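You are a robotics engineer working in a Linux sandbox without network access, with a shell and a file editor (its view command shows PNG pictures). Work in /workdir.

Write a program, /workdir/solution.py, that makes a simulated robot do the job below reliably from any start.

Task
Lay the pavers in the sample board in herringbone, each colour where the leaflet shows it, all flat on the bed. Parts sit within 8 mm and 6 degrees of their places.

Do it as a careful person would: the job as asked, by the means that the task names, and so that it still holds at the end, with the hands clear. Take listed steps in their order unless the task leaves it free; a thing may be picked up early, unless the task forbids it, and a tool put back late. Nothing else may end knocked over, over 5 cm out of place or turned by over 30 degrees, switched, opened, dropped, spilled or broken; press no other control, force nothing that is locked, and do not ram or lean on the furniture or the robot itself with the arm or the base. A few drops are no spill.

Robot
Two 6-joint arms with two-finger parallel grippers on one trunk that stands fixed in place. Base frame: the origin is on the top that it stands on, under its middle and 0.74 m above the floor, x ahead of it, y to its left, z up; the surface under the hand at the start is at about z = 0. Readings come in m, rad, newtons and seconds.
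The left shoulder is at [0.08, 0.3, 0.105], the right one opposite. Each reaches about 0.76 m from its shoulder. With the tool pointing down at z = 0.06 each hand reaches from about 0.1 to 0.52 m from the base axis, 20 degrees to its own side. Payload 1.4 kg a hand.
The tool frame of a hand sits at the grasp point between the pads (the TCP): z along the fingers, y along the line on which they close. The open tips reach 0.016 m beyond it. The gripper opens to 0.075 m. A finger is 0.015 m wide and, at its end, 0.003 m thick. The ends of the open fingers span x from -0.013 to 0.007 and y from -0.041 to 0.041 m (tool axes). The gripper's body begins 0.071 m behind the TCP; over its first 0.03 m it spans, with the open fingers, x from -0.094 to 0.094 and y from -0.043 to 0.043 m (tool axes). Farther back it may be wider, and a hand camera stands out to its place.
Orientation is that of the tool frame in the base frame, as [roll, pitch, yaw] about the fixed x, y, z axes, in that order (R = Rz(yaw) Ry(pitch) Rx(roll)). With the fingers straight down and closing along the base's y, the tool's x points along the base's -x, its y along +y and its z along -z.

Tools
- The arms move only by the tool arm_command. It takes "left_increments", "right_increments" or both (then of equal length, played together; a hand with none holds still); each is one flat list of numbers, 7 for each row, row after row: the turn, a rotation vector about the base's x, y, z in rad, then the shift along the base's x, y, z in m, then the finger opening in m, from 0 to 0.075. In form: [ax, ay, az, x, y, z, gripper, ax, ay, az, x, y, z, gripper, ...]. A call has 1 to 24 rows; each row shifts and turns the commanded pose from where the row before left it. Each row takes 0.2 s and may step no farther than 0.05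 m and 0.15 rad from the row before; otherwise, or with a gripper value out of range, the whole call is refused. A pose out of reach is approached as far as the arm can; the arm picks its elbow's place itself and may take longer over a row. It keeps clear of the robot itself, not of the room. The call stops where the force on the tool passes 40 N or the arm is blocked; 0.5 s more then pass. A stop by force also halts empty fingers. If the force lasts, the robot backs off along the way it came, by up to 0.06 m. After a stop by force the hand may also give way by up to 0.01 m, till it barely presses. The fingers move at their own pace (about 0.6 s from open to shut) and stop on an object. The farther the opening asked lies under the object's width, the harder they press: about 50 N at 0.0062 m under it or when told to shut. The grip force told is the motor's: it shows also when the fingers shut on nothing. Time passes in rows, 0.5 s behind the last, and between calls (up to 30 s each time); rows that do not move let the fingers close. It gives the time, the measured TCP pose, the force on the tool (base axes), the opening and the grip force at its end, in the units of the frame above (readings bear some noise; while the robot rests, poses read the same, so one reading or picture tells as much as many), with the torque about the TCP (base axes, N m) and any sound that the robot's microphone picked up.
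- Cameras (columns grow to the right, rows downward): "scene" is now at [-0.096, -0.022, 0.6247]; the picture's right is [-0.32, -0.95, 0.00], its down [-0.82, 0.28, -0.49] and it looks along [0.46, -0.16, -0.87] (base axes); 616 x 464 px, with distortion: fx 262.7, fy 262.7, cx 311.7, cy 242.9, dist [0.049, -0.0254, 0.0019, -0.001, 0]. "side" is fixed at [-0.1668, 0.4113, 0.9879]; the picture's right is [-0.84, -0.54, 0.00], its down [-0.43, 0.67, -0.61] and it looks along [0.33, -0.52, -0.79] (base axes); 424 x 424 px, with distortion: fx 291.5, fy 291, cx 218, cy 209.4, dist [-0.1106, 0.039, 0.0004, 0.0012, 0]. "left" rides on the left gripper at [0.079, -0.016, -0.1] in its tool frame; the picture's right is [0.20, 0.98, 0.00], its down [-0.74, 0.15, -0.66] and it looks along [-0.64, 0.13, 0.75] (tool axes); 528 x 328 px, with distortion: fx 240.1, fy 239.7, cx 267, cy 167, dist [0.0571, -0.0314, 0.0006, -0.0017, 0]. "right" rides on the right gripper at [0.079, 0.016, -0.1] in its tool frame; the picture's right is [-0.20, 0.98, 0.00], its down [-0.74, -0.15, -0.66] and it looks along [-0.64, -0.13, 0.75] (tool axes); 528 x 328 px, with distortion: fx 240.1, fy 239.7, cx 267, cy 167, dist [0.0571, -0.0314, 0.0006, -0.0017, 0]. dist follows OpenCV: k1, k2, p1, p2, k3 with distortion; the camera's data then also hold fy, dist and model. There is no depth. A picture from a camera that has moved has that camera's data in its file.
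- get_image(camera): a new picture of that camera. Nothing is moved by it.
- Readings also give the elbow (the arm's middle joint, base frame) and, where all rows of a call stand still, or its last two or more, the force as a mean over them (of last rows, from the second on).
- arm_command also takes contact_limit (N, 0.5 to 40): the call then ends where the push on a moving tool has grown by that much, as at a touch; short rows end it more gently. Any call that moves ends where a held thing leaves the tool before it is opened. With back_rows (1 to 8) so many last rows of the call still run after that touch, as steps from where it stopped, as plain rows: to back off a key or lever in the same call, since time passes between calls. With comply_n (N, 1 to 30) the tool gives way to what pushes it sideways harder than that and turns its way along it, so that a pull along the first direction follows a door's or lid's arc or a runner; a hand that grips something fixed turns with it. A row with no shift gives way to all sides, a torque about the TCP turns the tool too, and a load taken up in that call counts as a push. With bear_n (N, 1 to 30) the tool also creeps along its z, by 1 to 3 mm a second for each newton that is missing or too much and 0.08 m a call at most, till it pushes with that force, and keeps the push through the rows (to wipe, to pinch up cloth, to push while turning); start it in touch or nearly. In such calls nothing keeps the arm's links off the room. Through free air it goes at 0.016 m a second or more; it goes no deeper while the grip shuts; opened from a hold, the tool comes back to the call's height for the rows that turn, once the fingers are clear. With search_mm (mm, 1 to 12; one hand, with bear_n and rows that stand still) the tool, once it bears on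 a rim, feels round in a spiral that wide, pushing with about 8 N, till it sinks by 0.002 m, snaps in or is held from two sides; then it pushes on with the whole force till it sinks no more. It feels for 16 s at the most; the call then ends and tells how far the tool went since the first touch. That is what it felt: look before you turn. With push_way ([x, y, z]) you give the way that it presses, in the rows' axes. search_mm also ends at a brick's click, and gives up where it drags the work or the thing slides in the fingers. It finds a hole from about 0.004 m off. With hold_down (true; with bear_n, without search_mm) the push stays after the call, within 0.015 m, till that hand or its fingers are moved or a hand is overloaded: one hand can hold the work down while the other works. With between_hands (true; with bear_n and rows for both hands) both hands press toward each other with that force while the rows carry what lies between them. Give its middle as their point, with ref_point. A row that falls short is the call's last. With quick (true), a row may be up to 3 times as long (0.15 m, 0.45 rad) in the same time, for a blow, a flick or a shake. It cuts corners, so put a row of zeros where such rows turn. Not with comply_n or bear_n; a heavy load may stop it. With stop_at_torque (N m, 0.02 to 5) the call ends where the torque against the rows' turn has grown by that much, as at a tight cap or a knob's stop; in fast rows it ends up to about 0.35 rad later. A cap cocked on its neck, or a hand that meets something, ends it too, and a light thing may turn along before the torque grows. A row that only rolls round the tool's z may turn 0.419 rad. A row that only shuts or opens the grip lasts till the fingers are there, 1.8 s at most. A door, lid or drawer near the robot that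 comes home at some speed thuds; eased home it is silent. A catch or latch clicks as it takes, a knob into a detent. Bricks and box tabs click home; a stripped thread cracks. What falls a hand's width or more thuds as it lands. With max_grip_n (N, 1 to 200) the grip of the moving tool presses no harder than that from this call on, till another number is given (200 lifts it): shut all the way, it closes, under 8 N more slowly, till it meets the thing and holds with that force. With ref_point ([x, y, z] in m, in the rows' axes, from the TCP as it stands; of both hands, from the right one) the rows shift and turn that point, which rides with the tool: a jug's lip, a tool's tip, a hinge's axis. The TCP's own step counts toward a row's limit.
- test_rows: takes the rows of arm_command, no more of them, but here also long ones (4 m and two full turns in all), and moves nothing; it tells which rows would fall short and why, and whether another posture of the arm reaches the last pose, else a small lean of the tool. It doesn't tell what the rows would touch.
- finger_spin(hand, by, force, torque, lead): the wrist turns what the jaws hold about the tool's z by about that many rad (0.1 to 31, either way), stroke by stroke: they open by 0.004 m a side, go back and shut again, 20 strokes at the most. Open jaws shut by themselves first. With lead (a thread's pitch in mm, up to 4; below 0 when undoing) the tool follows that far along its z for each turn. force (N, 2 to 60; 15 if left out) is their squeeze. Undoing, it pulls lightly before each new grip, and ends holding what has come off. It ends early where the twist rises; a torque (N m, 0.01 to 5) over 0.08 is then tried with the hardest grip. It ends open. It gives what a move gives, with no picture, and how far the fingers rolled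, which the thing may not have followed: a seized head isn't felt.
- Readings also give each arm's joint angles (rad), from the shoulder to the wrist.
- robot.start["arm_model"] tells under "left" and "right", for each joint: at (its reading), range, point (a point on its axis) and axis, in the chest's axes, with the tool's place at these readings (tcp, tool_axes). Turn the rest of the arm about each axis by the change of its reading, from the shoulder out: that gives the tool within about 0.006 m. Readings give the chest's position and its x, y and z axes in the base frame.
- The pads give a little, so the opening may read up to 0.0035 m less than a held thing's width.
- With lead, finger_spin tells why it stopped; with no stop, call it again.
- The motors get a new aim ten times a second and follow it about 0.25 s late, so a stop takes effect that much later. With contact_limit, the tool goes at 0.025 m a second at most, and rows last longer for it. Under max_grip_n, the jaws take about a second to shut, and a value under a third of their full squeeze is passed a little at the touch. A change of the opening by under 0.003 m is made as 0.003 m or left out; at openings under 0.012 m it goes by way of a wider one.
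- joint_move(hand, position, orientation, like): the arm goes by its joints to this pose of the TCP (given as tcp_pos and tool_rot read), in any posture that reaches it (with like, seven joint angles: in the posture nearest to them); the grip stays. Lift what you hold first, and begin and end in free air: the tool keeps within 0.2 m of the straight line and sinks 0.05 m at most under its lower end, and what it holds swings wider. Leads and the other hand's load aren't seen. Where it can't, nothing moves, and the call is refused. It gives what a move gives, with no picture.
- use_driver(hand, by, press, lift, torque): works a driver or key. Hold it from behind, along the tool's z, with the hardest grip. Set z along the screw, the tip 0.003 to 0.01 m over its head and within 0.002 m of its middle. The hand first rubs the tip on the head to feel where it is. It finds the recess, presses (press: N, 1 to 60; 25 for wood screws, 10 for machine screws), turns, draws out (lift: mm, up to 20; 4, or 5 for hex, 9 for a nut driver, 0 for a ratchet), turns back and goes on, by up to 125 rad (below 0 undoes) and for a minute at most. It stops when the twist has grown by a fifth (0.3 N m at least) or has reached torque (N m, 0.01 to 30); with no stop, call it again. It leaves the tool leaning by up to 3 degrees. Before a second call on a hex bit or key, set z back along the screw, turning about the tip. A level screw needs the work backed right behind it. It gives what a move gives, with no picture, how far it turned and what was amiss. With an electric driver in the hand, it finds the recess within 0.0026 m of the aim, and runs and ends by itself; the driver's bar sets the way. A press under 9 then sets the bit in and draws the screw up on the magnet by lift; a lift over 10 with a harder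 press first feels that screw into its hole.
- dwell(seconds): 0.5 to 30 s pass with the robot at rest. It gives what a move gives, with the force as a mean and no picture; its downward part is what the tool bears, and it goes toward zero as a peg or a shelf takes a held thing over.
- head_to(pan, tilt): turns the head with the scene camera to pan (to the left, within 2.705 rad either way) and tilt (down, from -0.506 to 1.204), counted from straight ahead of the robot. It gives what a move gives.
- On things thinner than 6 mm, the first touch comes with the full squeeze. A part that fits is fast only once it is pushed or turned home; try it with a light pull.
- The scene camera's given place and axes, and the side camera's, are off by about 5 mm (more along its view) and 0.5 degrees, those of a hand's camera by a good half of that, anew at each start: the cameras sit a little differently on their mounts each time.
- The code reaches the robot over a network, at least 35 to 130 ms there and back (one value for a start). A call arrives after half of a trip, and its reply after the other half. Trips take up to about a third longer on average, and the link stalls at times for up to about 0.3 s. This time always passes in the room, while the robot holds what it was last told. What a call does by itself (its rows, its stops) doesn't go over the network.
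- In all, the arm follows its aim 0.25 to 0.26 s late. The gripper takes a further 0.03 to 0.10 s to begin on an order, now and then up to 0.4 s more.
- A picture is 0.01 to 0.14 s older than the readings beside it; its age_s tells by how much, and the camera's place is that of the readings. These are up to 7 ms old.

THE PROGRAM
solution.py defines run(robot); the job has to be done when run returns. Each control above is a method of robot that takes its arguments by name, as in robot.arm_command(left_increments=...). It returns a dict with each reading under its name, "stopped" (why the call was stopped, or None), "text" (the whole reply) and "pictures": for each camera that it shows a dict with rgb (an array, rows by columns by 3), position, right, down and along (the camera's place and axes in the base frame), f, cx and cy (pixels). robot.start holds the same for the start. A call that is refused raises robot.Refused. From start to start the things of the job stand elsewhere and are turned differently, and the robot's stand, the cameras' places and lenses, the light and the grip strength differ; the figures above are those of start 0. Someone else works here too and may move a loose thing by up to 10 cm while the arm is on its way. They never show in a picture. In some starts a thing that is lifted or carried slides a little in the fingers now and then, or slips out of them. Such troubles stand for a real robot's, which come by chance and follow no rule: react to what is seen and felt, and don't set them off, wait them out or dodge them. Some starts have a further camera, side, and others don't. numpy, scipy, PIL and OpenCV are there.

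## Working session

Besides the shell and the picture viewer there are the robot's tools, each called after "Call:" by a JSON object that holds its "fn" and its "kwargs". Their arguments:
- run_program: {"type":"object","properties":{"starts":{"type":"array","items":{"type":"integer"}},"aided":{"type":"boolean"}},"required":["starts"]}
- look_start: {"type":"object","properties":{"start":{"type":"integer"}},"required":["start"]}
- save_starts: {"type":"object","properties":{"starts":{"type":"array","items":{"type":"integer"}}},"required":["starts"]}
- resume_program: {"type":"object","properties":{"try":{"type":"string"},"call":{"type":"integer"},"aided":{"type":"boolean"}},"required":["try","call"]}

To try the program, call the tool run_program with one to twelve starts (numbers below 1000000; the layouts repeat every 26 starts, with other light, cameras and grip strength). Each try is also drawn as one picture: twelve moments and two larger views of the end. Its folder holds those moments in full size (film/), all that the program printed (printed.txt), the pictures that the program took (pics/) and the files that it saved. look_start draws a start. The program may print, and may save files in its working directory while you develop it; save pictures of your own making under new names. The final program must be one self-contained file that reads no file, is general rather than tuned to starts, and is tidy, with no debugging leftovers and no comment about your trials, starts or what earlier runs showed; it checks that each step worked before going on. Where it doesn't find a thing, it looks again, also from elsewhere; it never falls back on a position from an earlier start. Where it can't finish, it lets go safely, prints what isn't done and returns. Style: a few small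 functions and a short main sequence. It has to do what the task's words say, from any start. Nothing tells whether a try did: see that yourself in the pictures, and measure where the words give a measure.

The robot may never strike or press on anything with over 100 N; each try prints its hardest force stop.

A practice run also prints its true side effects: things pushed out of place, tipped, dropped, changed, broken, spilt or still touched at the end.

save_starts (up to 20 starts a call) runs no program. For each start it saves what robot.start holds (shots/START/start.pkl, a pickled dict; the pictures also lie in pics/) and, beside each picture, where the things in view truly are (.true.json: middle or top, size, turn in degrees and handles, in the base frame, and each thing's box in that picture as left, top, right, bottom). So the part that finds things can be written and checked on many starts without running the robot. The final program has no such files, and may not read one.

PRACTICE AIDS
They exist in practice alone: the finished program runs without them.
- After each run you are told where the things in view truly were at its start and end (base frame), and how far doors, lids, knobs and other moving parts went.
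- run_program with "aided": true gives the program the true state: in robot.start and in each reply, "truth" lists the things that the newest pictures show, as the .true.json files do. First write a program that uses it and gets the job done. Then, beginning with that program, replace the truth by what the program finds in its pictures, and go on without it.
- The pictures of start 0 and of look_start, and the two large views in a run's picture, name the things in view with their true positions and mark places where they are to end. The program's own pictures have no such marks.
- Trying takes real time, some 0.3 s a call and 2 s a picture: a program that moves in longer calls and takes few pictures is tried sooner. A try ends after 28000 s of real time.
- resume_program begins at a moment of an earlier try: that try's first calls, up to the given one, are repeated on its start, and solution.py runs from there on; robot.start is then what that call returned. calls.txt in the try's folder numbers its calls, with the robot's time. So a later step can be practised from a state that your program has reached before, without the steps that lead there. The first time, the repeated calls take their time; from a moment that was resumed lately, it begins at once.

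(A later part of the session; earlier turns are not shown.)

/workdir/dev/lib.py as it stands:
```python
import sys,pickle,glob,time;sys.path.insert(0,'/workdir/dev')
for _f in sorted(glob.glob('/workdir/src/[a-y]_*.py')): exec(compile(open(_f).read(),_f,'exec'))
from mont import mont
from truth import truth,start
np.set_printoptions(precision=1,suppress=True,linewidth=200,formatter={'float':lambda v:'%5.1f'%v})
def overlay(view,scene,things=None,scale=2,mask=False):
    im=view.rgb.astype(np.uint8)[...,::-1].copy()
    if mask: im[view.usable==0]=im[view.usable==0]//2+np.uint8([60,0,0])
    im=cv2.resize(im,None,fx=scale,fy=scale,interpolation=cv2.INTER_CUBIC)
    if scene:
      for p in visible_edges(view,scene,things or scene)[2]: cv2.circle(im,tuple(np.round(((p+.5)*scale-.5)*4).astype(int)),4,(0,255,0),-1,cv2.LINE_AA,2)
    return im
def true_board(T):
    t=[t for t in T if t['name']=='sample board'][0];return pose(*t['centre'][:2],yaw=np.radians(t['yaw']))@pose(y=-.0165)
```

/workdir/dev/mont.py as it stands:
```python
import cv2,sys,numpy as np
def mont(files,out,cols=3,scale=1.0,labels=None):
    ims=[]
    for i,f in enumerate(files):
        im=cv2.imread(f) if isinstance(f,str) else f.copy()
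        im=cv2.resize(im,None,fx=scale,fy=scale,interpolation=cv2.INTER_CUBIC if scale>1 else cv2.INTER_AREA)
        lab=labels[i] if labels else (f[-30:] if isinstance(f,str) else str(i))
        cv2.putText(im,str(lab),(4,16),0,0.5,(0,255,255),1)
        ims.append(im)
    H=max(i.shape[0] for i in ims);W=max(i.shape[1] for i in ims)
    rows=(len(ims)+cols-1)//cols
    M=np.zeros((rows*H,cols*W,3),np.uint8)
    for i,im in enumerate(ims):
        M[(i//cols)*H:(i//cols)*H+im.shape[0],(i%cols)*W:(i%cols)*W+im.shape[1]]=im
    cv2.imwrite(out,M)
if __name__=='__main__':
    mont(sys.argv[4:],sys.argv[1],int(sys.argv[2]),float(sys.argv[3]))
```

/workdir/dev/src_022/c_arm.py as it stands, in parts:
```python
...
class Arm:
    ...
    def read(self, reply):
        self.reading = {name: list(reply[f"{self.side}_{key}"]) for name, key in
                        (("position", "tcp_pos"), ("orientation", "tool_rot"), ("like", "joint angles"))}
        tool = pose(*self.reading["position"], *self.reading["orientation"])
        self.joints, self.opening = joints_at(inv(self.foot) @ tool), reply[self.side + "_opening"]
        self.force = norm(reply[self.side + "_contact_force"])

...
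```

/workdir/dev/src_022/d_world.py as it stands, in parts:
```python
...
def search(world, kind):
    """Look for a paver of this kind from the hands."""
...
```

Call:
{"fn": "run_program", "kwargs": {"starts": [15,16,22,4,14,3,7,24], "aided": true}}

```text
start 15: the program ran to its end; ended at 1434 s after 967 calls; force stops 0; side effects: none; picture: runs/023_start15/film.png
truly, at the start (base frame, m): sample board middle [0.375, 0.015, 0.013], turned -87.0 degrees; clay paver middle [0.319, 0.29, 0.013], turned 47.0 degrees; clay paver middle [0.299, -0.289, 0.013], turned 13.0 degrees; clay paver middle [0.183, 0.425, 0.013], turned 24.0 degrees; clay paver middle [0.143, -0.042, 0.013], turned -104.0 degrees; clay paver middle [0.554, 0.351, 0.013], turned 170.0 degrees; clay paver middle [0.387, -0.466, 0.013], turned 35.0 degrees; clay paver middle [0.393, 0.51, 0.013], turned 125.0 degrees; clay paver middle [0.172, -0.263, 0.013], turned 137.0 degrees; clay paver middle [0.444, 0.258, 0.013], turned -1.0 degrees; clay paver middle [0.433, -0.295, 0.013], turned 41.0 degrees; half paver middle [0.152, 0.217, 0.013], turned 8.0 degrees; half paver middle [0.17, -0.408, 0.013], turned 29.0 degrees; half paver middle [0.385, 0.398, 0.013], turned 122.0 degrees; half paver middle [0.57, -0.358, 0.013], turned 175.0 degrees; leaflet middle [0.646, 0.053, 0.133], turned -85.0 degrees
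truly, at the end (base frame, m): sample board middle [0.375, 0.015, 0.013], turned -87.0 degrees; clay paver middle [0.388, 0.017, 0.025], turned -87.0 degrees; clay paver middle [0.332, 0.067, 0.025], turned 93.0 degrees; clay paver middle [0.287, -0.093, 0.025], turned 92.0 degrees; clay paver middle [0.44, -0.03, 0.025], turned -87.0 degrees; clay paver middle [0.278, 0.113, 0.025], turned 93.0 degrees; clay paver middle [0.365, -0.062, 0.025], turned 2.0 degrees; clay paver middle [0.355, 0.144, 0.025], turned 3.0 degrees; clay paver middle [0.309, -0.012, 0.025], turned -177.0 degrees; clay paver middle [0.407, 0.095, 0.025], turned 4.0 degrees; clay paver middle [0.418, -0.113, 0.025], turned 3.0 degrees; half paver middle [0.282, 0.037, 0.025], turned -177.0 degrees; half paver middle [0.437, 0.046, 0.025], turned -87.0 degrees; half paver middle [0.432, 0.148, 0.025], turned 3.0 degrees; half paver middle [0.341, -0.116, 0.025], turned 92.0 degrees
cpu 196; 24:survey 14 + 0; 45:DROP#1 [-5, 0, -2]; 51:nudge; 74:not seated; 74:nudge; 103:recover True; 244:DROP#4 [-27, -6, 2]; 250:recover True; 263:pick failed; 268:recover True; 392:DROP#6 [1, 24, 9]; 398:nudge; 421:not seated; 421:nudge; 448:recover True; 577:DROP#9 [-5, 2, 3]; 597:recover True; 619:DROP#10 [15, -2, -4]; 625:recover True; 712:DROP#11 [1, 8, -3]; 724:recover True; 786:push; 808:recover True; 834:DROP#13 [-30, 3, -16]; 840:recover True

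start 16: the program ran to its end; ended at 4431 s after 3187 calls; force stops 0; side effects: none; picture: runs/023_start16/film.png
truly, at the start (base frame, m): sample board middle [0.342, 0.209, 0.013], turned -92.0 degrees; clay paver middle [0.332, 0.463, 0.013], turned -108.0 degrees; clay paver middle [0.127, 0.074, 0.013], turned 47.0 degrees; clay paver middle [0.126, 0.494, 0.013], turned -169.0 degrees; clay paver middle [0.29, -0.292, 0.013], turned -63.0 degrees; clay paver middle [0.384, 0.612, 0.013], turned 93.0 degrees; clay paver middle [0.169, -0.117, 0.013], turned 90.0 degrees; clay paver middle [0.256, 0.662, 0.013], turned -152.0 degrees; clay paver middle [0.416, -0.222, 0.013], turned -98.0 degrees; clay paver middle [0.464, 0.505, 0.013], turned 3.0 degrees; clay paver middle [0.531, -0.148, 0.013], turned 45.0 degrees; half paver middle [0.138, 0.177, 0.013], turned 90.0 degrees; half paver middle [0.393, -0.084, 0.013], turned -161.0 degrees; half paver middle [0.484, 0.658, 0.013], turned 77.0 degrees; half paver middle [0.532, -0.262, 0.013], turned -19.0 degrees
truly, at the end (base frame, m): sample board middle [0.343, 0.209, 0.013], turned -92.0 degrees; clay paver middle [0.353, 0.21, 0.025], turned 89.0 degrees; clay paver middle [0.251, 0.315, 0.025], turned 88.0 degrees; clay paver middle [0.402, 0.156, 0.025], turned 88.0 degrees; clay paver middle [0.29, -0.292, 0.013], turned -63.0 degrees; clay paver middle [0.304, 0.263, 0.025], turned -90.0 degrees; clay paver middle [0.331, 0.339, 0.025], turned 178.0 degrees; clay paver middle [0.38, 0.285, 0.025], turned 178.0 degrees; clay paver middle [0.325, 0.131, 0.025], turned -2.0 degrees; clay paver middle [0.373, 0.079, 0.025], turned -2.0 degrees; clay paver middle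 [0.274, 0.183, 0.025], turned 179.0 degrees; half paver middle [0.406, 0.232, 0.025], turned -2.0 degrees; half paver middle [0.409, 0.336, 0.025], turned 178.0 degrees; half paver middle [0.108, -0.001, 0.013], turned 0.0 degrees; half paver middle [0.254, 0.237, 0.025], turned 0.0 degrees
Not done: no buff paver could be brought to its place; 11 of 14 pavers are laid.
cpu 568; 24:survey 14 + 0; 31:pick failed; 36:recover True; 180:DROP#3 [5, -7, -1]; 187:not seated; 187:nudge; 216:recover True; 328:DROP#6 [3, -13, 0]; 334:nudge; 356:nudge; 383:recover True; 445:DROP#8 [-35, 14, -11]; 451:recover True; 625:pick failed; 630:recover True; 686:DROP#11 [31, 25, 17]; 692:recover True; 793:DROP#12 [-7, -7, -1]; 806:recover False; 829:survey 2 + 11; 831:push; 852:recover True; 881:lower: lost 0.0492; 881:insert False; 891:lower: lost 0.0492; 891:insert False; 904:lower: lost 0.0492; 904:insert False; 906:lay failed; 944:survey 2 + 11; 974:lower: lost 0.0494; 974:insert False; 989:lower: lost 0.0494; 989:insert False; 1002:lower: lost 0.0494; 1002:insert False; 1004:lay failed; 1042:survey 2 + 11; 1072:lower: lost 0.0494; 1072:insert False; 1088:lower: lost 0.0494; 1088:insert False; 1110:lower: lost 0.0494; 1110:insert False; 1112:lay failed; 1150:survey 2 + 11; 1181:lower: lost 0.0494; 1181:insert False; 1198:lower: lost 0.0494; 1198:insert False; 1211:lower: lost 0.0494; 1211:insert False; 1213:lay failed; 1251:survey 2 + 11; 1276:slid [  3.4   2.9]; 1289:lower: lost 0.0496; 1289:insert False; 1305:lower: lost 0.0496; 1305:insert False; 1322:insert False; 1324:lay failed; 1362:survey 2 + 11; 1396:lower: lost 0.0494; 1396:insert False; 1416:lower: lost 0.0494

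start 22: the program ran to its end; ended at 1546 s after 1100 calls; force stops 0; side effects: none; picture: runs/023_start22/film.png
truly, at the start (base frame, m): sample board middle [0.383, 0.113, 0.013], turned -91.0 degrees; clay paver middle [0.306, 0.384, 0.013], turned 25.0 degrees; clay paver middle [0.26, -0.19, 0.013], turned -86.0 degrees; clay paver middle [0.18, 0.561, 0.013], turned 173.0 degrees; clay paver middle [0.599, -0.233, 0.013], turned 53.0 degrees; clay paver middle [0.573, 0.444, 0.013], turned 19.0 degrees; clay paver middle [0.157, 0.015, 0.013], turned 85.0 degrees; clay paver middle [0.382, 0.571, 0.013], turned -21.0 degrees; clay paver middle [0.277, -0.294, 0.013], turned -7.0 degrees; clay paver middle [0.441, 0.368, 0.013], turned -16.0 degrees; clay paver middle [0.445, -0.232, 0.013], turned 5.0 degrees; half paver middle [0.135, 0.152, 0.013], turned 19.0 degrees; half paver middle [0.187, -0.167, 0.013], turned 4.0 degrees; half paver middle [0.197, 0.451, 0.013], turned 129.0 degrees; half paver middle [0.442, -0.338, 0.013], turned 144.0 degrees; leaflet middle [0.676, 0.172, 0.133], turned -93.0 degrees
truly, at the end (base frame, m): sample board middle [0.383, 0.113, 0.013], turned -91.0 degrees; clay paver middle [0.394, 0.117, 0.025], turned -91.0 degrees; clay paver middle [0.344, 0.167, 0.025], turned 89.0 degrees; clay paver middle [0.445, 0.065, 0.025], turned 89.0 degrees; clay paver middle [0.291, 0.218, 0.025], turned 89.0 degrees; clay paver middle [0.288, 0.013, 0.025], turned -91.0 degrees; clay paver middle [0.371, 0.243, 0.025], turned 179.0 degrees; clay paver middle [0.368, 0.039, 0.025], turned 1.0 degrees; clay paver middle [0.316, 0.09, 0.025], turned 1.0 degrees; clay paver middle [0.42, 0.192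, 0.025], turned -1.0 degrees; clay paver middle [0.417, -0.018, 0.025], turned -1.0 degrees; half paver middle [0.339, -0.015, 0.025], turned -91.0 degrees; half paver middle [0.446, 0.141, 0.025], turned -1.0 degrees; half paver middle [0.448, 0.242, 0.025], turned -91.0 degrees; half paver middle [0.29, 0.14, 0.025], turned -179.0 degrees
cpu 168; 24:survey 14 + 0; 97:DROP#2 [30, -9, -11]; 103:recover True; 267:DROP#5 [-3, 10, 0]; 281:HIGH 15.6; 281:not seated; 286:recover True; 404:DROP#7 [-29, -19, -10]; 410:recover True; 550:push; 571:recover True; 672:DROP#10 [1, -4, 4]; 684:recover True; 730:insert False; 852:insert False; 867:insert False; 883:insert False; 885:lay failed; 924:survey 2 + 12; 956:insert False; 974:insert False; 1004:push; 1028:recover True; 1050:DROP#14 [48, 36, 16]; 1056:recover True

start 4: the program ran to its end; ended at 1327 s after 979 calls; force stops 0; side effects: none; picture: runs/023_start4/film.png
truly, at the start (base frame, m): sample board middle [0.402, 0.18, 0.013], turned 91.0 degrees; clay paver middle [0.26, 0.469, 0.013], turned 9.0 degrees; clay paver middle [0.572, -0.277, 0.013], turned 179.0 degrees; clay paver middle [0.34, 0.652, 0.013], turned -31.0 degrees; clay paver middle [0.405, -0.044, 0.013], turned 1.0 degrees; clay paver middle [0.212, 0.629, 0.013], turned 81.0 degrees; clay paver middle [0.166, 0.186, 0.013], turned 173.0 degrees; clay paver middle [0.437, 0.523, 0.013], turned 17.0 degrees; clay paver middle [0.328, -0.226, 0.013], turned 14.0 degrees; clay paver middle [0.444, 0.429, 0.013], turned -5.0 degrees; clay paver middle [0.549, -0.166, 0.013], turned -12.0 degrees; half paver middle [0.212, 0.349, 0.013], turned 37.0 degrees; half paver middle [0.058, 0.133, 0.013], turned -138.0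 degrees; half paver middle [0.552, 0.513, 0.013], turned -13.0 degrees; half paver middle [0.099, 0.03, 0.013], turned -174.0 degrees; leaflet middle [0.672, 0.142, 0.133], turned -95.0 degrees
truly, at the end (base frame, m): sample board middle [0.402, 0.18, 0.013], turned 91.0 degrees; clay paver middle [0.339, 0.227, 0.025], turned 91.0 degrees; clay paver middle [0.494, 0.283, 0.025], turned -88.0 degrees; clay paver middle [0.499, 0.081, 0.025], turned -89.0 degrees; clay paver middle [0.442, 0.127, 0.025], turned -88.0 degrees; clay paver middle [0.391, 0.177, 0.025], turned -89.0 degrees; clay paver middle [0.363, 0.307, 0.025], turned -178.0 degrees; clay paver middle [0.367, 0.1, 0.025], turned 1.0 degrees; clay paver middle [0.419, 0.256, 0.025], turned 2.0 degrees; clay paver middle [0.418, 0.051, 0.025], turned 1.0 degrees; clay paver middle [0.468, 0.206, 0.025], turned 2.0 degrees; half paver middle [0.343, 0.049, 0.025], turned 2.0 degrees; half paver middle [0.497, 0.157, 0.025], turned 2.0 degrees; half paver middle [0.44, 0.311, 0.025], turned 91.0 degrees; half paver middle [0.34, 0.15, 0.025], turned -89.0 degrees
cpu 163; 24:survey 14 + 0; 45:DROP#1 [-50, -4, -3]; 58:recover True; 115:pick failed; 120:recover True; 141:DROP#2 [-28, 43, 27]; 147:recover True; 292:slid [  5.0  -3.3]; 519:slid [  4.5   3.5]; 593:DROP#10 [7, -1, 2]; 600:not seated; 600:nudge; 627:recover True; 715:pick failed; 720:recover True; 758:insert False; 775:insert False; 815:push; 837:recover True; 859:DROP#13 [6, 0, 0]; 866:not seated; 866:nudge; 895:recover True

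start 14: the program ran to its end; ended at 1587 s after 1067 calls; force stops 0; side effects: none; picture: runs/023_start14/film.png
truly, at the start (base frame, m): sample board middle [0.388, 0.086, 0.013], turned -96.0 degrees; clay paver middle [0.496, 0.475, 0.013], turned -102.0 degrees; clay paver middle [0.371, -0.213, 0.013], turned 177.0 degrees; clay paver middle [0.305, 0.628, 0.013], turned -142.0 degrees; clay paver middle [0.463, -0.14, 0.013], turned 3.0 degrees; clay paver middle [0.124, 0.456, 0.013], turned -178.0 degrees; clay paver middle [0.328, -0.14, 0.013], turned -3.0 degrees; clay paver middle [0.247, 0.387, 0.013], turned 49.0 degrees; clay paver middle [0.313, -0.352, 0.013], turned -51.0 degrees; clay paver middle [0.484, 0.36, 0.013], turned -14.0 degrees; clay paver middle [0.57, -0.264, 0.013], turned 130.0 degrees; half paver middle [0.143, 0.154, 0.013], turned -2.0 degrees; half paver middle [0.113, -0.094, 0.013], turned 141.0 degrees; half paver middle [0.544, 0.595, 0.013], turned -48.0 degrees; half paver middle [0.487, -0.418, 0.013], turned -45.0 degrees; leaflet middle [0.679, 0.099, 0.133], turned -93.0 degrees
truly, at the end (base frame, m): sample board middle [0.388, 0.086, 0.013], turned -96.0 degrees; clay paver middle [0.4, 0.088, 0.025], turned 84.0 degrees; clay paver middle [0.304, 0.198, 0.025], turned 84.0 degrees; clay paver middle [0.445, 0.034, 0.025], turned 84.0 degrees; clay paver middle [0.284, -0.006, 0.025], turned 85.0 degrees; clay paver middle [0.352, 0.144, 0.025], turned 83.0 degrees; clay paver middle [0.431, 0.162, 0.025], turned 174.0 degrees; clay paver middle [0.386, 0.217, 0.025], turned -6.0 degrees; clay paver middle [0.411, -0.047, 0.025], turned -6.0 degrees; clay paver middle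 [0.317, 0.068, 0.025], turned -5.0 degrees; clay paver middle [0.364, 0.013, 0.025], turned 176.0 degrees; half paver middle [0.453, 0.109, 0.025], turned -6.0 degrees; half paver middle [0.462, 0.209, 0.025], turned -95.0 degrees; half paver middle [0.335, -0.036, 0.025], turned 175.0 degrees; half paver middle [0.297, 0.122, 0.025], turned -6.0 degrees
cpu 229; 24:survey 14 + 0; 47:DROP#1 [18, -23, -8]; 53:recover True; 107:pick failed; 112:recover True; 131:slid [ -4.9  -1.2]; 219:DROP#3 [-3, -5, -2]; 226:not seated; 226:nudge; 254:recover True; 274:DROP#4 [13, 41, -8]; 280:recover True; 343:STOP  the held thing left the tool; the commanded pose is now the; 348:recover True; 373:slid [ -4.7  -1.9]; 374:DROP#5 [1, -3, 0]; 389:HIGH 13.0; 389:not seated; 394:recover True; 413:slid [ -6.4  -2.1]; 558:slid [ -4.8  -1.4]; 665:push; 685:recover True; 714:DROP#10 [-2, -1, 5]; 727:recover True; 731:push; 751:recover True; 776:DROP#11 [-5, -28, 39]; 782:recover True; 880:push; 900:recover True; 936:insert False; 995:DROP#14 [8, -8, 0]; 1002:not seated; 1007:nudge; 1030:not seated; 1035:nudge; 1064:recover True

start 3: the program ran to its end; ended at 2564 s after 1652 calls; force stops 0; side effects: none; picture: runs/023_start3/film.png
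truly, at the start (base frame, m): sample board middle [0.377, 0.016, 0.013], turned 179.0 degrees; clay paver middle [0.263, 0.256, 0.013], turned 164.0 degrees; clay paver middle [0.338, -0.261, 0.013], turned 106.0 degrees; clay paver middle [0.307, 0.512, 0.013], turned 59.0 degrees; clay paver middle [0.457, -0.222, 0.013], turned 24.0 degrees; clay paver middle [0.596, 0.304, 0.013], turned -151.0 degrees; clay paver middle [0.196, -0.426, 0.013], turned 180.0 degrees; clay paver middle [0.253, 0.372, 0.013], turned -15.0 degrees; clay paver middle [0.345, -0.469, 0.013], turned -134.0 degrees; clay paver middle [0.442, 0.297, 0.013], turned 32.0 degrees; clay paver middle [0.589, -0.341, 0.013], turned -179.0 degrees; half paver middle [0.076, 0.114, 0.013], turned 123.0 degrees; half paver middle [0.219, -0.339, 0.013], turned 39.0 degrees; half paver middle [0.433, 0.471, 0.013], turned 73.0 degrees; half paver middle [0.525, -0.43, 0.013], turned 151.0 degrees; leaflet middle [0.689, 0.01, 0.133], turned -88.0 degrees
truly, at the end (base frame, m): sample board middle [0.381, -0.006, 0.013], turned 171.0 degrees; clay paver middle [0.263, 0.256, 0.013], turned 164.0 degrees; clay paver middle [0.338, -0.261, 0.013], turned 106.0 degrees; clay paver middle [0.314, 0.515, 0.013], turned 59.0 degrees; clay paver middle [0.457, -0.222, 0.013], turned 24.0 degrees; clay paver middle [0.596, 0.304, 0.013], turned -151.0 degrees; clay paver middle [0.196, -0.426, 0.013], turned 180.0 degrees; clay paver middle [0.344, 0.398, 0.013], turned 134.0 degrees; clay paver middle [0.23, -0.207, 0.013], turned -136.0 degrees; clay paver middle [0.442, 0.297, 0.013], turned 32.0 degrees; clay paver middle [0.589, -0.341, 0.013], turned -179.0 degrees; half paver middle [0.076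, 0.114, 0.013], turned 123.0 degrees; half paver middle [0.499, -0.087, 0.025], turned 81.0 degrees; half paver middle [0.433, 0.471, 0.013], turned 73.0 degrees; half paver middle [0.504, -0.038, 0.025], turned 171.0 degrees
Not done: no dark paver could be brought to its place; 1 of 14 pavers are laid.
cpu 327; 24:survey 14 + 0; 49:DROP#1 [43, 15, 6]; 63:recover False; 86:survey 13 + 0; 95:pick failed; 100:recover True; 126:lower: lost 0.0496; 126:insert False; 139:insert False; 150:lower: lost 0.0496; 150:insert False; 152:lay failed; 188:survey 13 + 0; 264:lower: lost 0.0496; 264:insert False; 277:insert False; 280:lower: lost 0.0496; 280:insert False; 282:lay failed; 319:survey 12 + 1; 340:lower: lost 0.0496; 340:insert False; 348:lay failed; 354:slid [ -4.9  -2.5]; 385:survey 12 + 1; 409:lower: lost 0.0496; 409:insert False; 417:lay failed; 454:survey 12 + 1; 477:lower: lost 0.0496; 477:insert False; 485:lay failed; 522:survey 12 + 1; 536:pick failed; 541:recover True; 628:lower: lost 0.0496; 628:insert False; 636:lay failed; 673:survey 12 + 1; 720:slid [ -6.9  -3.9]; 722:lower: lost 0.0493; 722:insert False; 730:lay failed; 767:survey 12 + 1; 788:lower: lost 0.0496; 788:insert False; 796:lay failed; 833:survey 12 + 1; 881:lower: lost 0.0496; 881:insert False; 889:lay failed; 893:STOP  the held thing left the tool; the commanded pose is now the; 898:recover True; 921:survey 13 + 1; 988:insert False; 1003:insert False; 1020:insert False; 1022:lay failed; 1060:survey 12 + 1; 1081:lower: lost 0.0496; 1081:insert False; 1089:lay failed; 1127:survey 12 + 1; 1146:slid [ -3.2  -0.9]; 1148:

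start 7: the program ran to its end; ended at 4328 s after 2487 calls; force stops 0; side effects: none; picture: runs/023_start7/film.png
truly, at the start (base frame, m): sample board middle [0.398, 0.099, 0.013], turned 86.0 degrees; clay paver middle [0.174, 0.072, 0.013], turned -20.0 degrees; clay paver middle [0.166, -0.333, 0.013], turned 78.0 degrees; clay paver middle [0.195, 0.457, 0.013], turned -100.0 degrees; clay paver middle [0.548, -0.337, 0.013], turned 25.0 degrees; clay paver middle [0.592, 0.383, 0.013], turned -39.0 degrees; clay paver middle [0.167, -0.071, 0.013], turned -102.0 degrees; clay paver middle [0.475, 0.375, 0.013], turned -85.0 degrees; clay paver middle [0.309, -0.348, 0.013], turned -21.0 degrees; clay paver middle [0.393, 0.606, 0.013], turned -176.0 degrees; clay paver middle [0.416, -0.223, 0.013], turned 116.0 degrees; half paver middle [0.166, 0.215, 0.013], turned 40.0 degrees; half paver middle [0.263, -0.237, 0.013], turned 150.0 degrees; half paver middle [0.445, 0.486, 0.013], turned 124.0 degrees; half paver middle [0.441, -0.33, 0.013], turned -32.0 degrees
truly, at the end (base frame, m): sample board middle [0.398, 0.099, 0.013], turned 86.0 degrees; clay paver middle [0.339, 0.155, 0.025], turned -95.0 degrees; clay paver middle [0.166, -0.333, 0.013], turned 78.0 degrees; clay paver middle [0.387, 0.1, 0.025], turned 85.0 degrees; clay paver middle [0.433, 0.044, 0.025], turned 84.0 degrees; clay paver middle [0.482, -0.008, 0.025], turned 85.0 degrees; clay paver middle [0.402, -0.031, 0.025], turned 176.0 degrees; clay paver middle [0.355, 0.026, 0.025], turned 175.0 degrees; clay paver middle [0.42, 0.174, 0.025], turned -5.0 degrees; clay paver middle [0.372, 0.231, 0.025], turned 176.0 degrees; clay paver middle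 [0.329, -0.117, 0.025], turned 10.0 degrees; half paver middle [0.166, 0.215, 0.013], turned 40.0 degrees; half paver middle [0.325, -0.025, 0.025], turned 85.0 degrees; half paver middle [0.333, 0.079, 0.025], turned -94.0 degrees; half paver middle [0.441, -0.33, 0.013], turned -32.0 degrees
Not done: no dark paver is to be seen; 10 of 14 pavers are laid.
cpu 1210; 24:survey 14 + 0; 93:DROP#2 [-76, -50, 16]; 106:recover False; 129:survey 12 + 1; 338:DROP#6 [-37, -17, 0]; 344:recover True; 411:DROP#7 [0, 3, -1]; 424:recover True; 478:push; 497:recover True; 552:DROP#9 [-4, -1, -1]; 564:recover True; 579:STOP  the held thing left the tool; the commanded pose is now the; 584:recover True; 638:DROP#10 [-11, 9, -1]; 644:nudge; 673:recover True; 696:survey 3 + 10; 780:search 3; 803:survey 3 + 10; 851:search 4; 860:pick failed; 870:recover False; 894:survey 3 + 10; 916:survey 3 + 10; 964:search 4; 970:pick failed; 983:recover False; 1006:survey 3 + 10; 1028:survey 3 + 10; 1112:search 3; 1135:survey 3 + 10; 1183:search 4; 1185:push; 1202:recover True; 1204:push; 1222:recover False; 1245:survey 3 + 10; 1267:survey 3 + 10; 1351:search 3; 1374:survey 3 + 10; 1422:search 4; 1424:push; 1442:recover False; 1465:survey 3 + 10; 1487:survey 3 + 10; 1535:search 4; 1537:push; 1555:recover False; 1578:survey 3 + 10; 1600:survey 3 + 10; 1648:search 4; 1652:push; 1667:recover True; 1676:pick failed; 1689:recover False; 1712:survey 3 + 10; 1734:survey 3 + 10; 1818:search 3; 1841:survey 3 + 10; 1889:search 4; 1891:push; 1917:recover False; 1940:survey 3 + 10; 1962:survey 3 + 10; 2046:search 3; 2069:survey 3 + 10; 2117:search 4; 2119:push; 2136:recover False; 2159:

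start 24: the program ran to its end; ended at 1240 s after 872 calls; force stops 0; side effects: none; picture: runs/023_start24/film.png
truly, at the start (base frame, m): sample board middle [0.307, -0.311, 0.013], turned 177.0 degrees; clay paver middle [-0.004, -0.104, 0.013], turned 155.0 degrees; clay paver middle [0.077, -0.642, 0.013], turned -101.0 degrees; clay paver middle [0.442, -0.084, 0.013], turned -134.0 degrees; clay paver middle [0.442, -0.537, 0.013], turned 6.0 degrees; clay paver middle [0.14, -0.004, 0.013], turned -82.0 degrees; clay paver middle [0.229, -0.537, 0.013], turned 8.0 degrees; clay paver middle [0.278, 0.025, 0.013], turned 2.0 degrees; clay paver middle [0.196, -0.749, 0.013], turned -141.0 degrees; clay paver middle [0.504, 0.185, 0.013], turned -74.0 degrees; clay paver middle [0.378, -0.701, 0.013], turned -173.0 degrees; half paver middle [0.235, -0.103, 0.013], turned 68.0 degrees; half paver middle [0.267, -0.625, 0.013], turned 131.0 degrees; half paver middle [0.437, 0.013, 0.013], turned -92.0 degrees; half paver middle [0.431, -0.792, 0.013], turned 15.0 degrees; leaflet middle [0.625, -0.26, 0.133], turned -93.0 degrees
truly, at the end (base frame, m): sample board middle [0.307, -0.311, 0.013], turned 177.0 degrees; clay paver middle [0.209, -0.211, 0.025], turned 177.0 degrees; clay paver middle [0.255, -0.37, 0.025], turned -4.0 degrees; clay paver middle [0.361, -0.272, 0.025], turned 177.0 degrees; clay paver middle [0.415, -0.224, 0.025], turned -3.0 degrees; clay paver middle [0.311, -0.321, 0.025], turned 177.0 degrees; clay paver middle [0.385, -0.351, 0.025], turned -93.0 degrees; clay paver middle [0.437, -0.303, 0.025], turned 88.0 degrees; clay paver middle [0.18, -0.339, 0.025], turned 87.0 degrees; clay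 paver middle [0.287, -0.242, 0.025], turned 87.0 degrees; clay paver middle [0.234, -0.289, 0.025], turned -93.0 degrees; half paver middle [0.434, -0.38, 0.025], turned -93.0 degrees; half paver middle [0.331, -0.373, 0.025], turned -4.0 degrees; half paver middle [0.338, -0.22, 0.025], turned -93.0 degrees; half paver middle [0.181, -0.262, 0.025], turned -93.0 degrees
cpu 126; 24:survey 14 + 0; 87:DROP#2 [30, -9, -11]; 93:recover True; 260:DROP#5 [-3, 10, 0]; 267:not seated; 267:nudge; 295:recover True; 360:DROP#7 [-29, -19, -10]; 363:right hand row 1 (row 1: the arm would meet the robot's body; shor; 366:nudge; 371:right hand row 8 (row 8: the arm would meet the robot's body; shor; 376:right hand row 3 (row 3: the arm would meet the robot's body; shor; 378:right hand row 1 (row 1: the arm would meet the robot's body; shor; 396:recover True; 525:DROP#10 [1, -4, 4]; 538:recover True; 686:push; 711:recover True; 821:DROP#14 [48, 36, 16]; 827:recover True
```

```bash
cd /workdir && python - <<'E'
import re,glob
for d in sorted(glob.glob('runs/01[89]_*')+glob.glob('runs/02[0-3]_*')):
    try: T=open(d+'/trace.txt').read().split('\n')
    except: continue
    for i,l in enumerate(T):
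        if 'held thing left' in l:
            j=max(k for k in range(i) if ' pick ' in T[k] and '!!' not in T[k])
            ph=[k for k in range(j,i) if 'picked hold' in T[k]];lo=[k for k in range(j,i) if ' lower ' in T[k]]
            g=max(k for k in range(i) if '  go ' in T[k] and (not ph or k<ph[0]))
            f=[t for t in T[i:i+12] if 'fallen' in t][:1]
            print(d[5:],l[:5],'%.0fs after grip'%(float(l[5:11])-float(T[g][5:11])),'lift' if not ph else 'lower' if lo else 'travel',re.search(r'\w+\([^)]*\)',T[j])[0],f and f[0][12:100])
E
for s in "16 788 830" "3 44 87" "7 88 130"; do set -- $s; awk -v a=$2 -v b=$3 '$1>=a && $1<=b' runs/023_start$1/trace.txt | cut -c1-150 | grep -v "align held" | grep -v " go "; done
```

```text
018_start13   41  6s after grip lift buff(0.082,0.635,0.013,57) fallen 0.90 buff(0.078,0.635,0.013,59) tilt 0 true(0.081,0.630,0.013,147,tilt 0) 0
018_start13  159  4s after grip lift dark(0.321,0.593,0.013,45) fallen 0.86 dark(0.326,0.595,0.013,47) tilt 0 true(0.324,0.593,0.013,-133,tilt 0) 0
018_start13  606  4s after grip lift dark(0.131,0.059,0.013,-45) fallen 0.73 dark(0.141,0.046,0.013,-42) tilt 0 true(0.136,0.050,0.013,139,tilt 0) 0
018_start13  836  11s after grip travel buff(0.119,0.444,0.013,24) fallen 0.82 buff(0.281,0.181,0.031,-55) tilt 10 true(0.278,0.181,0.031,-145,tilt 169) 0
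018_start7  160  7s after grip travel dark(0.466,0.381,0.013,94) fallen 0.82 dark(0.388,0.357,0.013,104) tilt 0 true(0.393,0.342,0.013,-77,tilt 0) 0
021_start0  136  4s after grip lift dark(0.318,-0.647,0.013,-21) fallen 0.86 dark(0.312,-0.641,0.013,-21) tilt 0 true(0.301,-0.637,0.013,-22,tilt 0) 0
021_start17  173  7s after grip travel buff(0.458,0.490,0.013,68) fallen 0.73 buff(0.408,0.422,0.013,118) tilt 0 true(0.413,0.416,0.013,-151,tilt 0) 0
021_start19  567  7s after grip travel red(0.150,0.171,0.013,6) fallen 0.90 red(0.209,0.106,0.027,4) tilt 15 true(0.210,0.106,0.026,-176,tilt 17) 0
021_start21  393  4s after grip lift red(0.478,0.577,0.013,-3) fallen 0.91 red(0.480,0.578,0.013,-5) tilt 0 true(0.479,0.575,0.013,-6,tilt 0) 0
021_start21  414  4s after grip lift red(0.480,0.578,0.013,-5) fallen 0.68 red(0.484,0.595,0.013,-9) tilt 0 true(0.485,0.590,0.013,-10,tilt 0) 0
021_start21  830  4s after grip lift buff(0.380,0.635,0.013,70) fallen 0.89 buff(0.372,0.642,0.013,45) tilt 0 true(0.371,0.637,0.013,134,tilt 0) 0
021_start25  834  4s after grip lift buff(0.361,-0.654,0.013,-76) fallen 0.88 buff(0.360,-0.656,0.013,-77) tilt 0 true(0.340,-0.663,0.013,13,tilt 0) 0
022_start17  222  4s after grip lift red(0.239,0.466,0.013,3) fallen 0.92 red(0.238,0.458,0.013,8) tilt 0 true(0.230,0.450,0.013,-172,tilt 0) 0
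022_start17  419  4s after grip lift red(0.442,-0.135,0.013,-2) fallen 0.89 red(0.449,-0.132,0.013,-1) tilt 0 true(0.438,-0.136,0.013,-1,tilt 0) 0
022_start18  471  8s after grip travel red(0.310,-0.120,0.013,-0) fallen 0.00 red(0.317,-0.076,0.026,-32) tilt 17 true(0.350,-0.096,0.013,7,tilt 0) 0
022_start18  628  4s after grip lift dark(0.329,-0.275,0.013,-17) fallen 0.90 dark(0.330,-0.276,0.013,-18) tilt 0 true(0.328,-0.273,0.013,163,tilt 0) 0
022_start8  735  9s after grip travel buff(0.346,0.279,0.013,60) fallen 0.89 buff(0.340,0.149,0.013,26) tilt 0 true(0.342,0.144,0.013,-154,tilt 0) 0
022_start9  805  4s after grip lift buff(-0.076,-0.193,0.013,101) fallen 0.90 buff(-0.075,-0.181,0.013,102) tilt 0 true(-0.071,-0.181,0.013,101,tilt 0) 0
023_start14  343  8s after grip travel red(0.491,0.471,0.013,78) fallen 0.88 red(0.434,0.439,0.013,82) tilt 0 true(0.443,0.436,0.013,-98,tilt 0) 0
023_start3  893  36s after grip travel dark(0.099,0.537,0.013,-180) fallen 0.44 dark(0.419,0.353,0.013,135) tilt 0 true(0.410,0.356,0.026,-50,tilt 16) 0
023_start3 1383  28s after grip travel dark(0.327,0.386,0.013,135) fallen 0.71 dark(0.339,0.152,0.030,82) tilt 24 true(0.347,0.156,0.030,82,tilt 22) 0
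023_start3 1405  6s after grip travel dark(0.339,0.152,0.030,-98) fallen 0.57 dark(0.343,0.139,0.034,-97) tilt 22 true(0.351,0.146,0.033,82,tilt 27) 0
023_start7  579  4s after grip lift dark(0.304,-0.337,0.013,-22) fallen 0.88 dark(0.325,-0.344,0.013,-20) tilt 0 true(0.322,-0.348,0.013,-19,tilt 0) 0
 791 1026.3   align cam [  3.3  -0.1  -3.1  -0.8  -1.1   0.4] 0.84 0.46 0.30 0.78 0.64 0.61 0.71 0.00 0.58 0.60 0.60 0.50 sd [  0.4   0.2   0.4   0.1 
 793 1029.5 !! DROP#12 [-7, -7, -1]
 798 1034.0   align cam [ -1.8   0.7   0.4  -0.2  -0.3  -0.2] 0.70 0.01 0.27 0.84 0.88 0.67 0.75 0.41 0.41 0.53 0.62 0.58 sd [  0.3   0.2   0.3   0.1 
 799 1034.0 fallen 0.48 buff(0.243,0.236,0.036,-88) tilt 26 true(0.248,0.238,0.041,-6,tilt 35) 0
 799 1034.0 fallen 0.48 buff(0.243,0.236,0.036,-88) tilt 26 true(0.248,0.238,0.041,-6,tilt 35) 0
 801 1045.0   align cam [ -0.6   0.7   0.1  -0.2  -0.1  -0.0] 0.74 0.85 0.90 0.92 0.69 0.74 0.63 0.71 0.43 0.53 0.83 0.39 sd [  0.3   0.2   0.3   0.1 
 802 1045.0 fallen 0.33 buff(0.242,0.239,0.044,-73) tilt 11 true(0.248,0.238,0.041,-6,tilt 35) 0
 802 1045.0 fallen 0.33 buff(0.242,0.239,0.044,-73) tilt 11 true(0.248,0.238,0.041,-6,tilt 35) 0
 804 1056.1   align cam [  0.0   0.1  -0.0  -0.1  -0.0  -0.2] 0.68 0.61 0.82 0.87 0.64 0.89 0.82 0.44 0.42 0.57 0.82 0.39 sd [  0.3   0.2   0.3   0.1 
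 805 1056.1 fallen 0.40 buff(0.242,0.238,0.044,-74) tilt 7 true(0.248,0.238,0.041,-6,tilt 35) 0
 805 1056.1 fallen 0.40 buff(0.242,0.238,0.044,-74) tilt 7 true(0.248,0.238,0.041,-6,tilt 35) 0
 806 1067.4 !! recover False
 829 1098.1 !! survey 2 + 11
 829 1098.1 board(0.321,0.208,0.000,-92) buff(0.484,0.653,0.013,76) red(0.288,-0.293,0.013,117)
 830 1098.1   test []
  44   67.6 picked hold [ -0.5   0.7   5.2   0.4 -19.2   0.2] tips [ -0.5   0.7   0.0] bias [ -0.5  -0.2   0.4   0.5  -0.6  -0.5] [  1.4   0.9  -1.1]
  48   75.0   align cam [ 14.7   7.0  -6.1   0.3  -0.6  -0.5] 0.91 sd [  0.8   0.5   0.6   0.2   0.5   0.2]
  49   77.1 !! DROP#1 [43, 15, 6]
  54   81.9   align cam [ -1.2  -2.1   0.0   0.2   0.2   0.3] 0.76 sd [  0.5   0.5   0.6   0.3   0.4   0.1]
  55   81.9 fallen 0.00 buff(0.433,-0.033,0.025,-16) tilt 0 true(0.483,-0.048,0.037,-3,tilt 90) 0
  55   81.9 fallen 0.00 buff(0.433,-0.033,0.025,-16) tilt 0 true(0.483,-0.048,0.037,-3,tilt 90) 0
  58   91.4   align cam [  0.6   0.7  -0.0   0.2   0.1   0.0] 0.79 sd [  0.6   0.6   0.6   0.2   0.3   0.1]
  59   91.4 fallen 0.37 buff(0.487,-0.043,0.032,14) tilt 18 true(0.483,-0.048,0.037,-3,tilt 90) 0
  59   91.4 fallen 0.37 buff(0.487,-0.043,0.032,14) tilt 18 true(0.483,-0.048,0.037,-3,tilt 90) 0
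  61  100.5   align cam [  0.1   0.4  -0.3   0.1  -0.0  -0.0] 0.83 sd [  0.7   0.6   0.6   0.2   0.3   0.1]
  62  100.5 fallen 0.28 buff(0.488,-0.049,0.032,75) tilt 12 true(0.483,-0.048,0.037,-3,tilt 90) 0
  62  100.5 fallen 0.28 buff(0.488,-0.049,0.032,75) tilt 12 true(0.483,-0.048,0.037,-3,tilt 90) 0
  63  110.3 !! recover False
  86  141.9 !! survey 13 + 0
  86  141.9 board(0.365,0.033,0.000,179) buff(0.217,-0.349,0.013,39) dark(0.338,-0.466,0.013,46) buff(0.067,0.115,0.013,33) dark(0.246,0.366,0.013,165
  87  141.9   test []
  91  130.8   align cam [ -0.3   1.2   1.0   0.4   0.3  -0.4] 0.92 0.72 sd [  0.8   0.6   0.9   0.5   0.4   0.5]
  93  135.3 !! DROP#2 [-76, -50, 16]
  98  139.7   align cam [  0.3   2.1  -0.6   0.2  -0.4  -0.4] 0.77 0.84 sd [  0.2   0.3   0.9   0.1   0.2   0.1]
  99  139.7 fallen 0.32 dark(0.334,-0.102,0.013,10) tilt 0 true(0.329,-0.118,0.025,10,tilt 90) 0
  99  139.7 fallen 0.32 dark(0.334,-0.102,0.013,10) tilt 0 true(0.329,-0.118,0.025,10,tilt 90) 0
 101  148.9   align cam [  0.5   1.1  -1.2   0.0   0.4   0.0] 0.77 0.85 sd [  0.3   0.3   0.8   0.1   0.2   0.1]
 102  148.9 fallen 0.34 dark(0.343,-0.110,0.013,-2) tilt 0 true(0.329,-0.118,0.025,10,tilt 90) 0
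 102  148.9 fallen 0.34 dark(0.343,-0.110,0.013,-2) tilt 0 true(0.329,-0.118,0.025,10,tilt 90) 0
 104  158.1   align cam [  0.3   1.3  -0.7   0.2   0.0   0.1] 0.78 0.78 sd [  0.4   0.4   1.0   0.1   0.2   0.1]
 105  158.1 fallen 0.33 dark(0.343,-0.100,0.013,10) tilt 0 true(0.329,-0.118,0.025,10,tilt 90) 0
 105  158.1 fallen 0.33 dark(0.343,-0.100,0.013,10) tilt 0 true(0.329,-0.118,0.025,10,tilt 90) 0
 106  167.4 !! recover False
 129  199.0 !! survey 12 + 1
 129  199.0 board(0.410,0.110,0.000,85) buff(0.175,0.227,0.013,40) buff(0.433,0.491,0.013,34) buff(0.448,-0.321,0.013,59) dark(0.154,-0.063,0.013,77) 
 130  199.0   test []
```

```bash
cd /workdir && python - <<'E'
exec(open('dev/lib.py').read())
ims=[];lab=[]
for s,lo,hi in((16,794,806),(3,50,63),(7,94,106)):
    L=pickle.load(open(f'runs/023_start{s}/log.pkl','rb'))
    ns=[n for n in range(lo,hi+1) if L[n][0]=='get_image'][1::2]
    for n in ns: ims.append(list(L[n][2]['pictures'].values())[0]['rgb'][...,::-1].copy());lab.append(f'{s}:{n}')
mont(ims,'/tmp/a.png',3,.9,lab)
E
```

```text
(no output)
```

View /tmp/a.png

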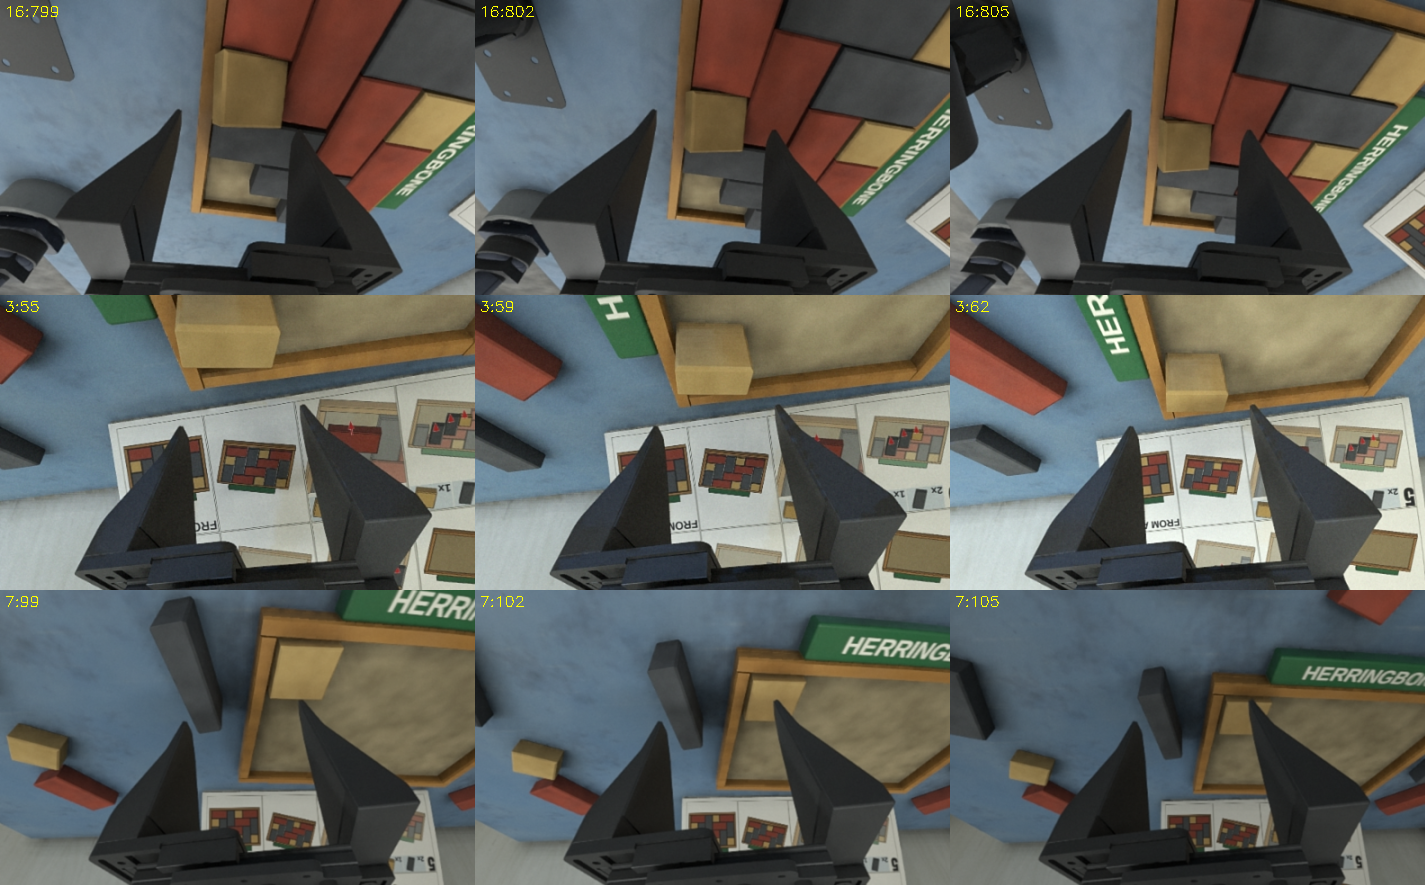

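```bash
cd /workdir && python - <<'E'
exec(open('dev/lib.py').read())
ims=[]
for s,n,(x,y) in((7,99,(140,0)),(7,102,(130,30)),(3,59,(190,0)),(3,55,(180,0)),(16,799,(200,30)),(7,105,(160,60))):
    L=pickle.load(open(f'runs/023_start{s}/log.pkl','rb'))
    im=list(L[n][2]['pictures'].values())[0]['rgb'][...,::-1][y:y+165,x:x+150]
    im=np.uint8(255*(im/255.)**.6)
    ims.append(cv2.resize(im,None,fx=3,fy=3,interpolation=cv2.INTER_CUBIC))
mont(ims,'/tmp/a.png',3,1)
E
grep -n "tilt 1[5-8][0-9]" runs/018_start13/trace.txt | cut -c1-160 | head
```

```text
922: 841 1037.0 fallen 0.82 buff(0.281,0.181,0.031,-55) tilt 10 true(0.278,0.181,0.031,-145,tilt 169) 0
981: 887 1097.2 tamp True -0.1 [0.0, -2.1, 8.9] true(0.322,0.173,0.025,90,tilt 180)
```

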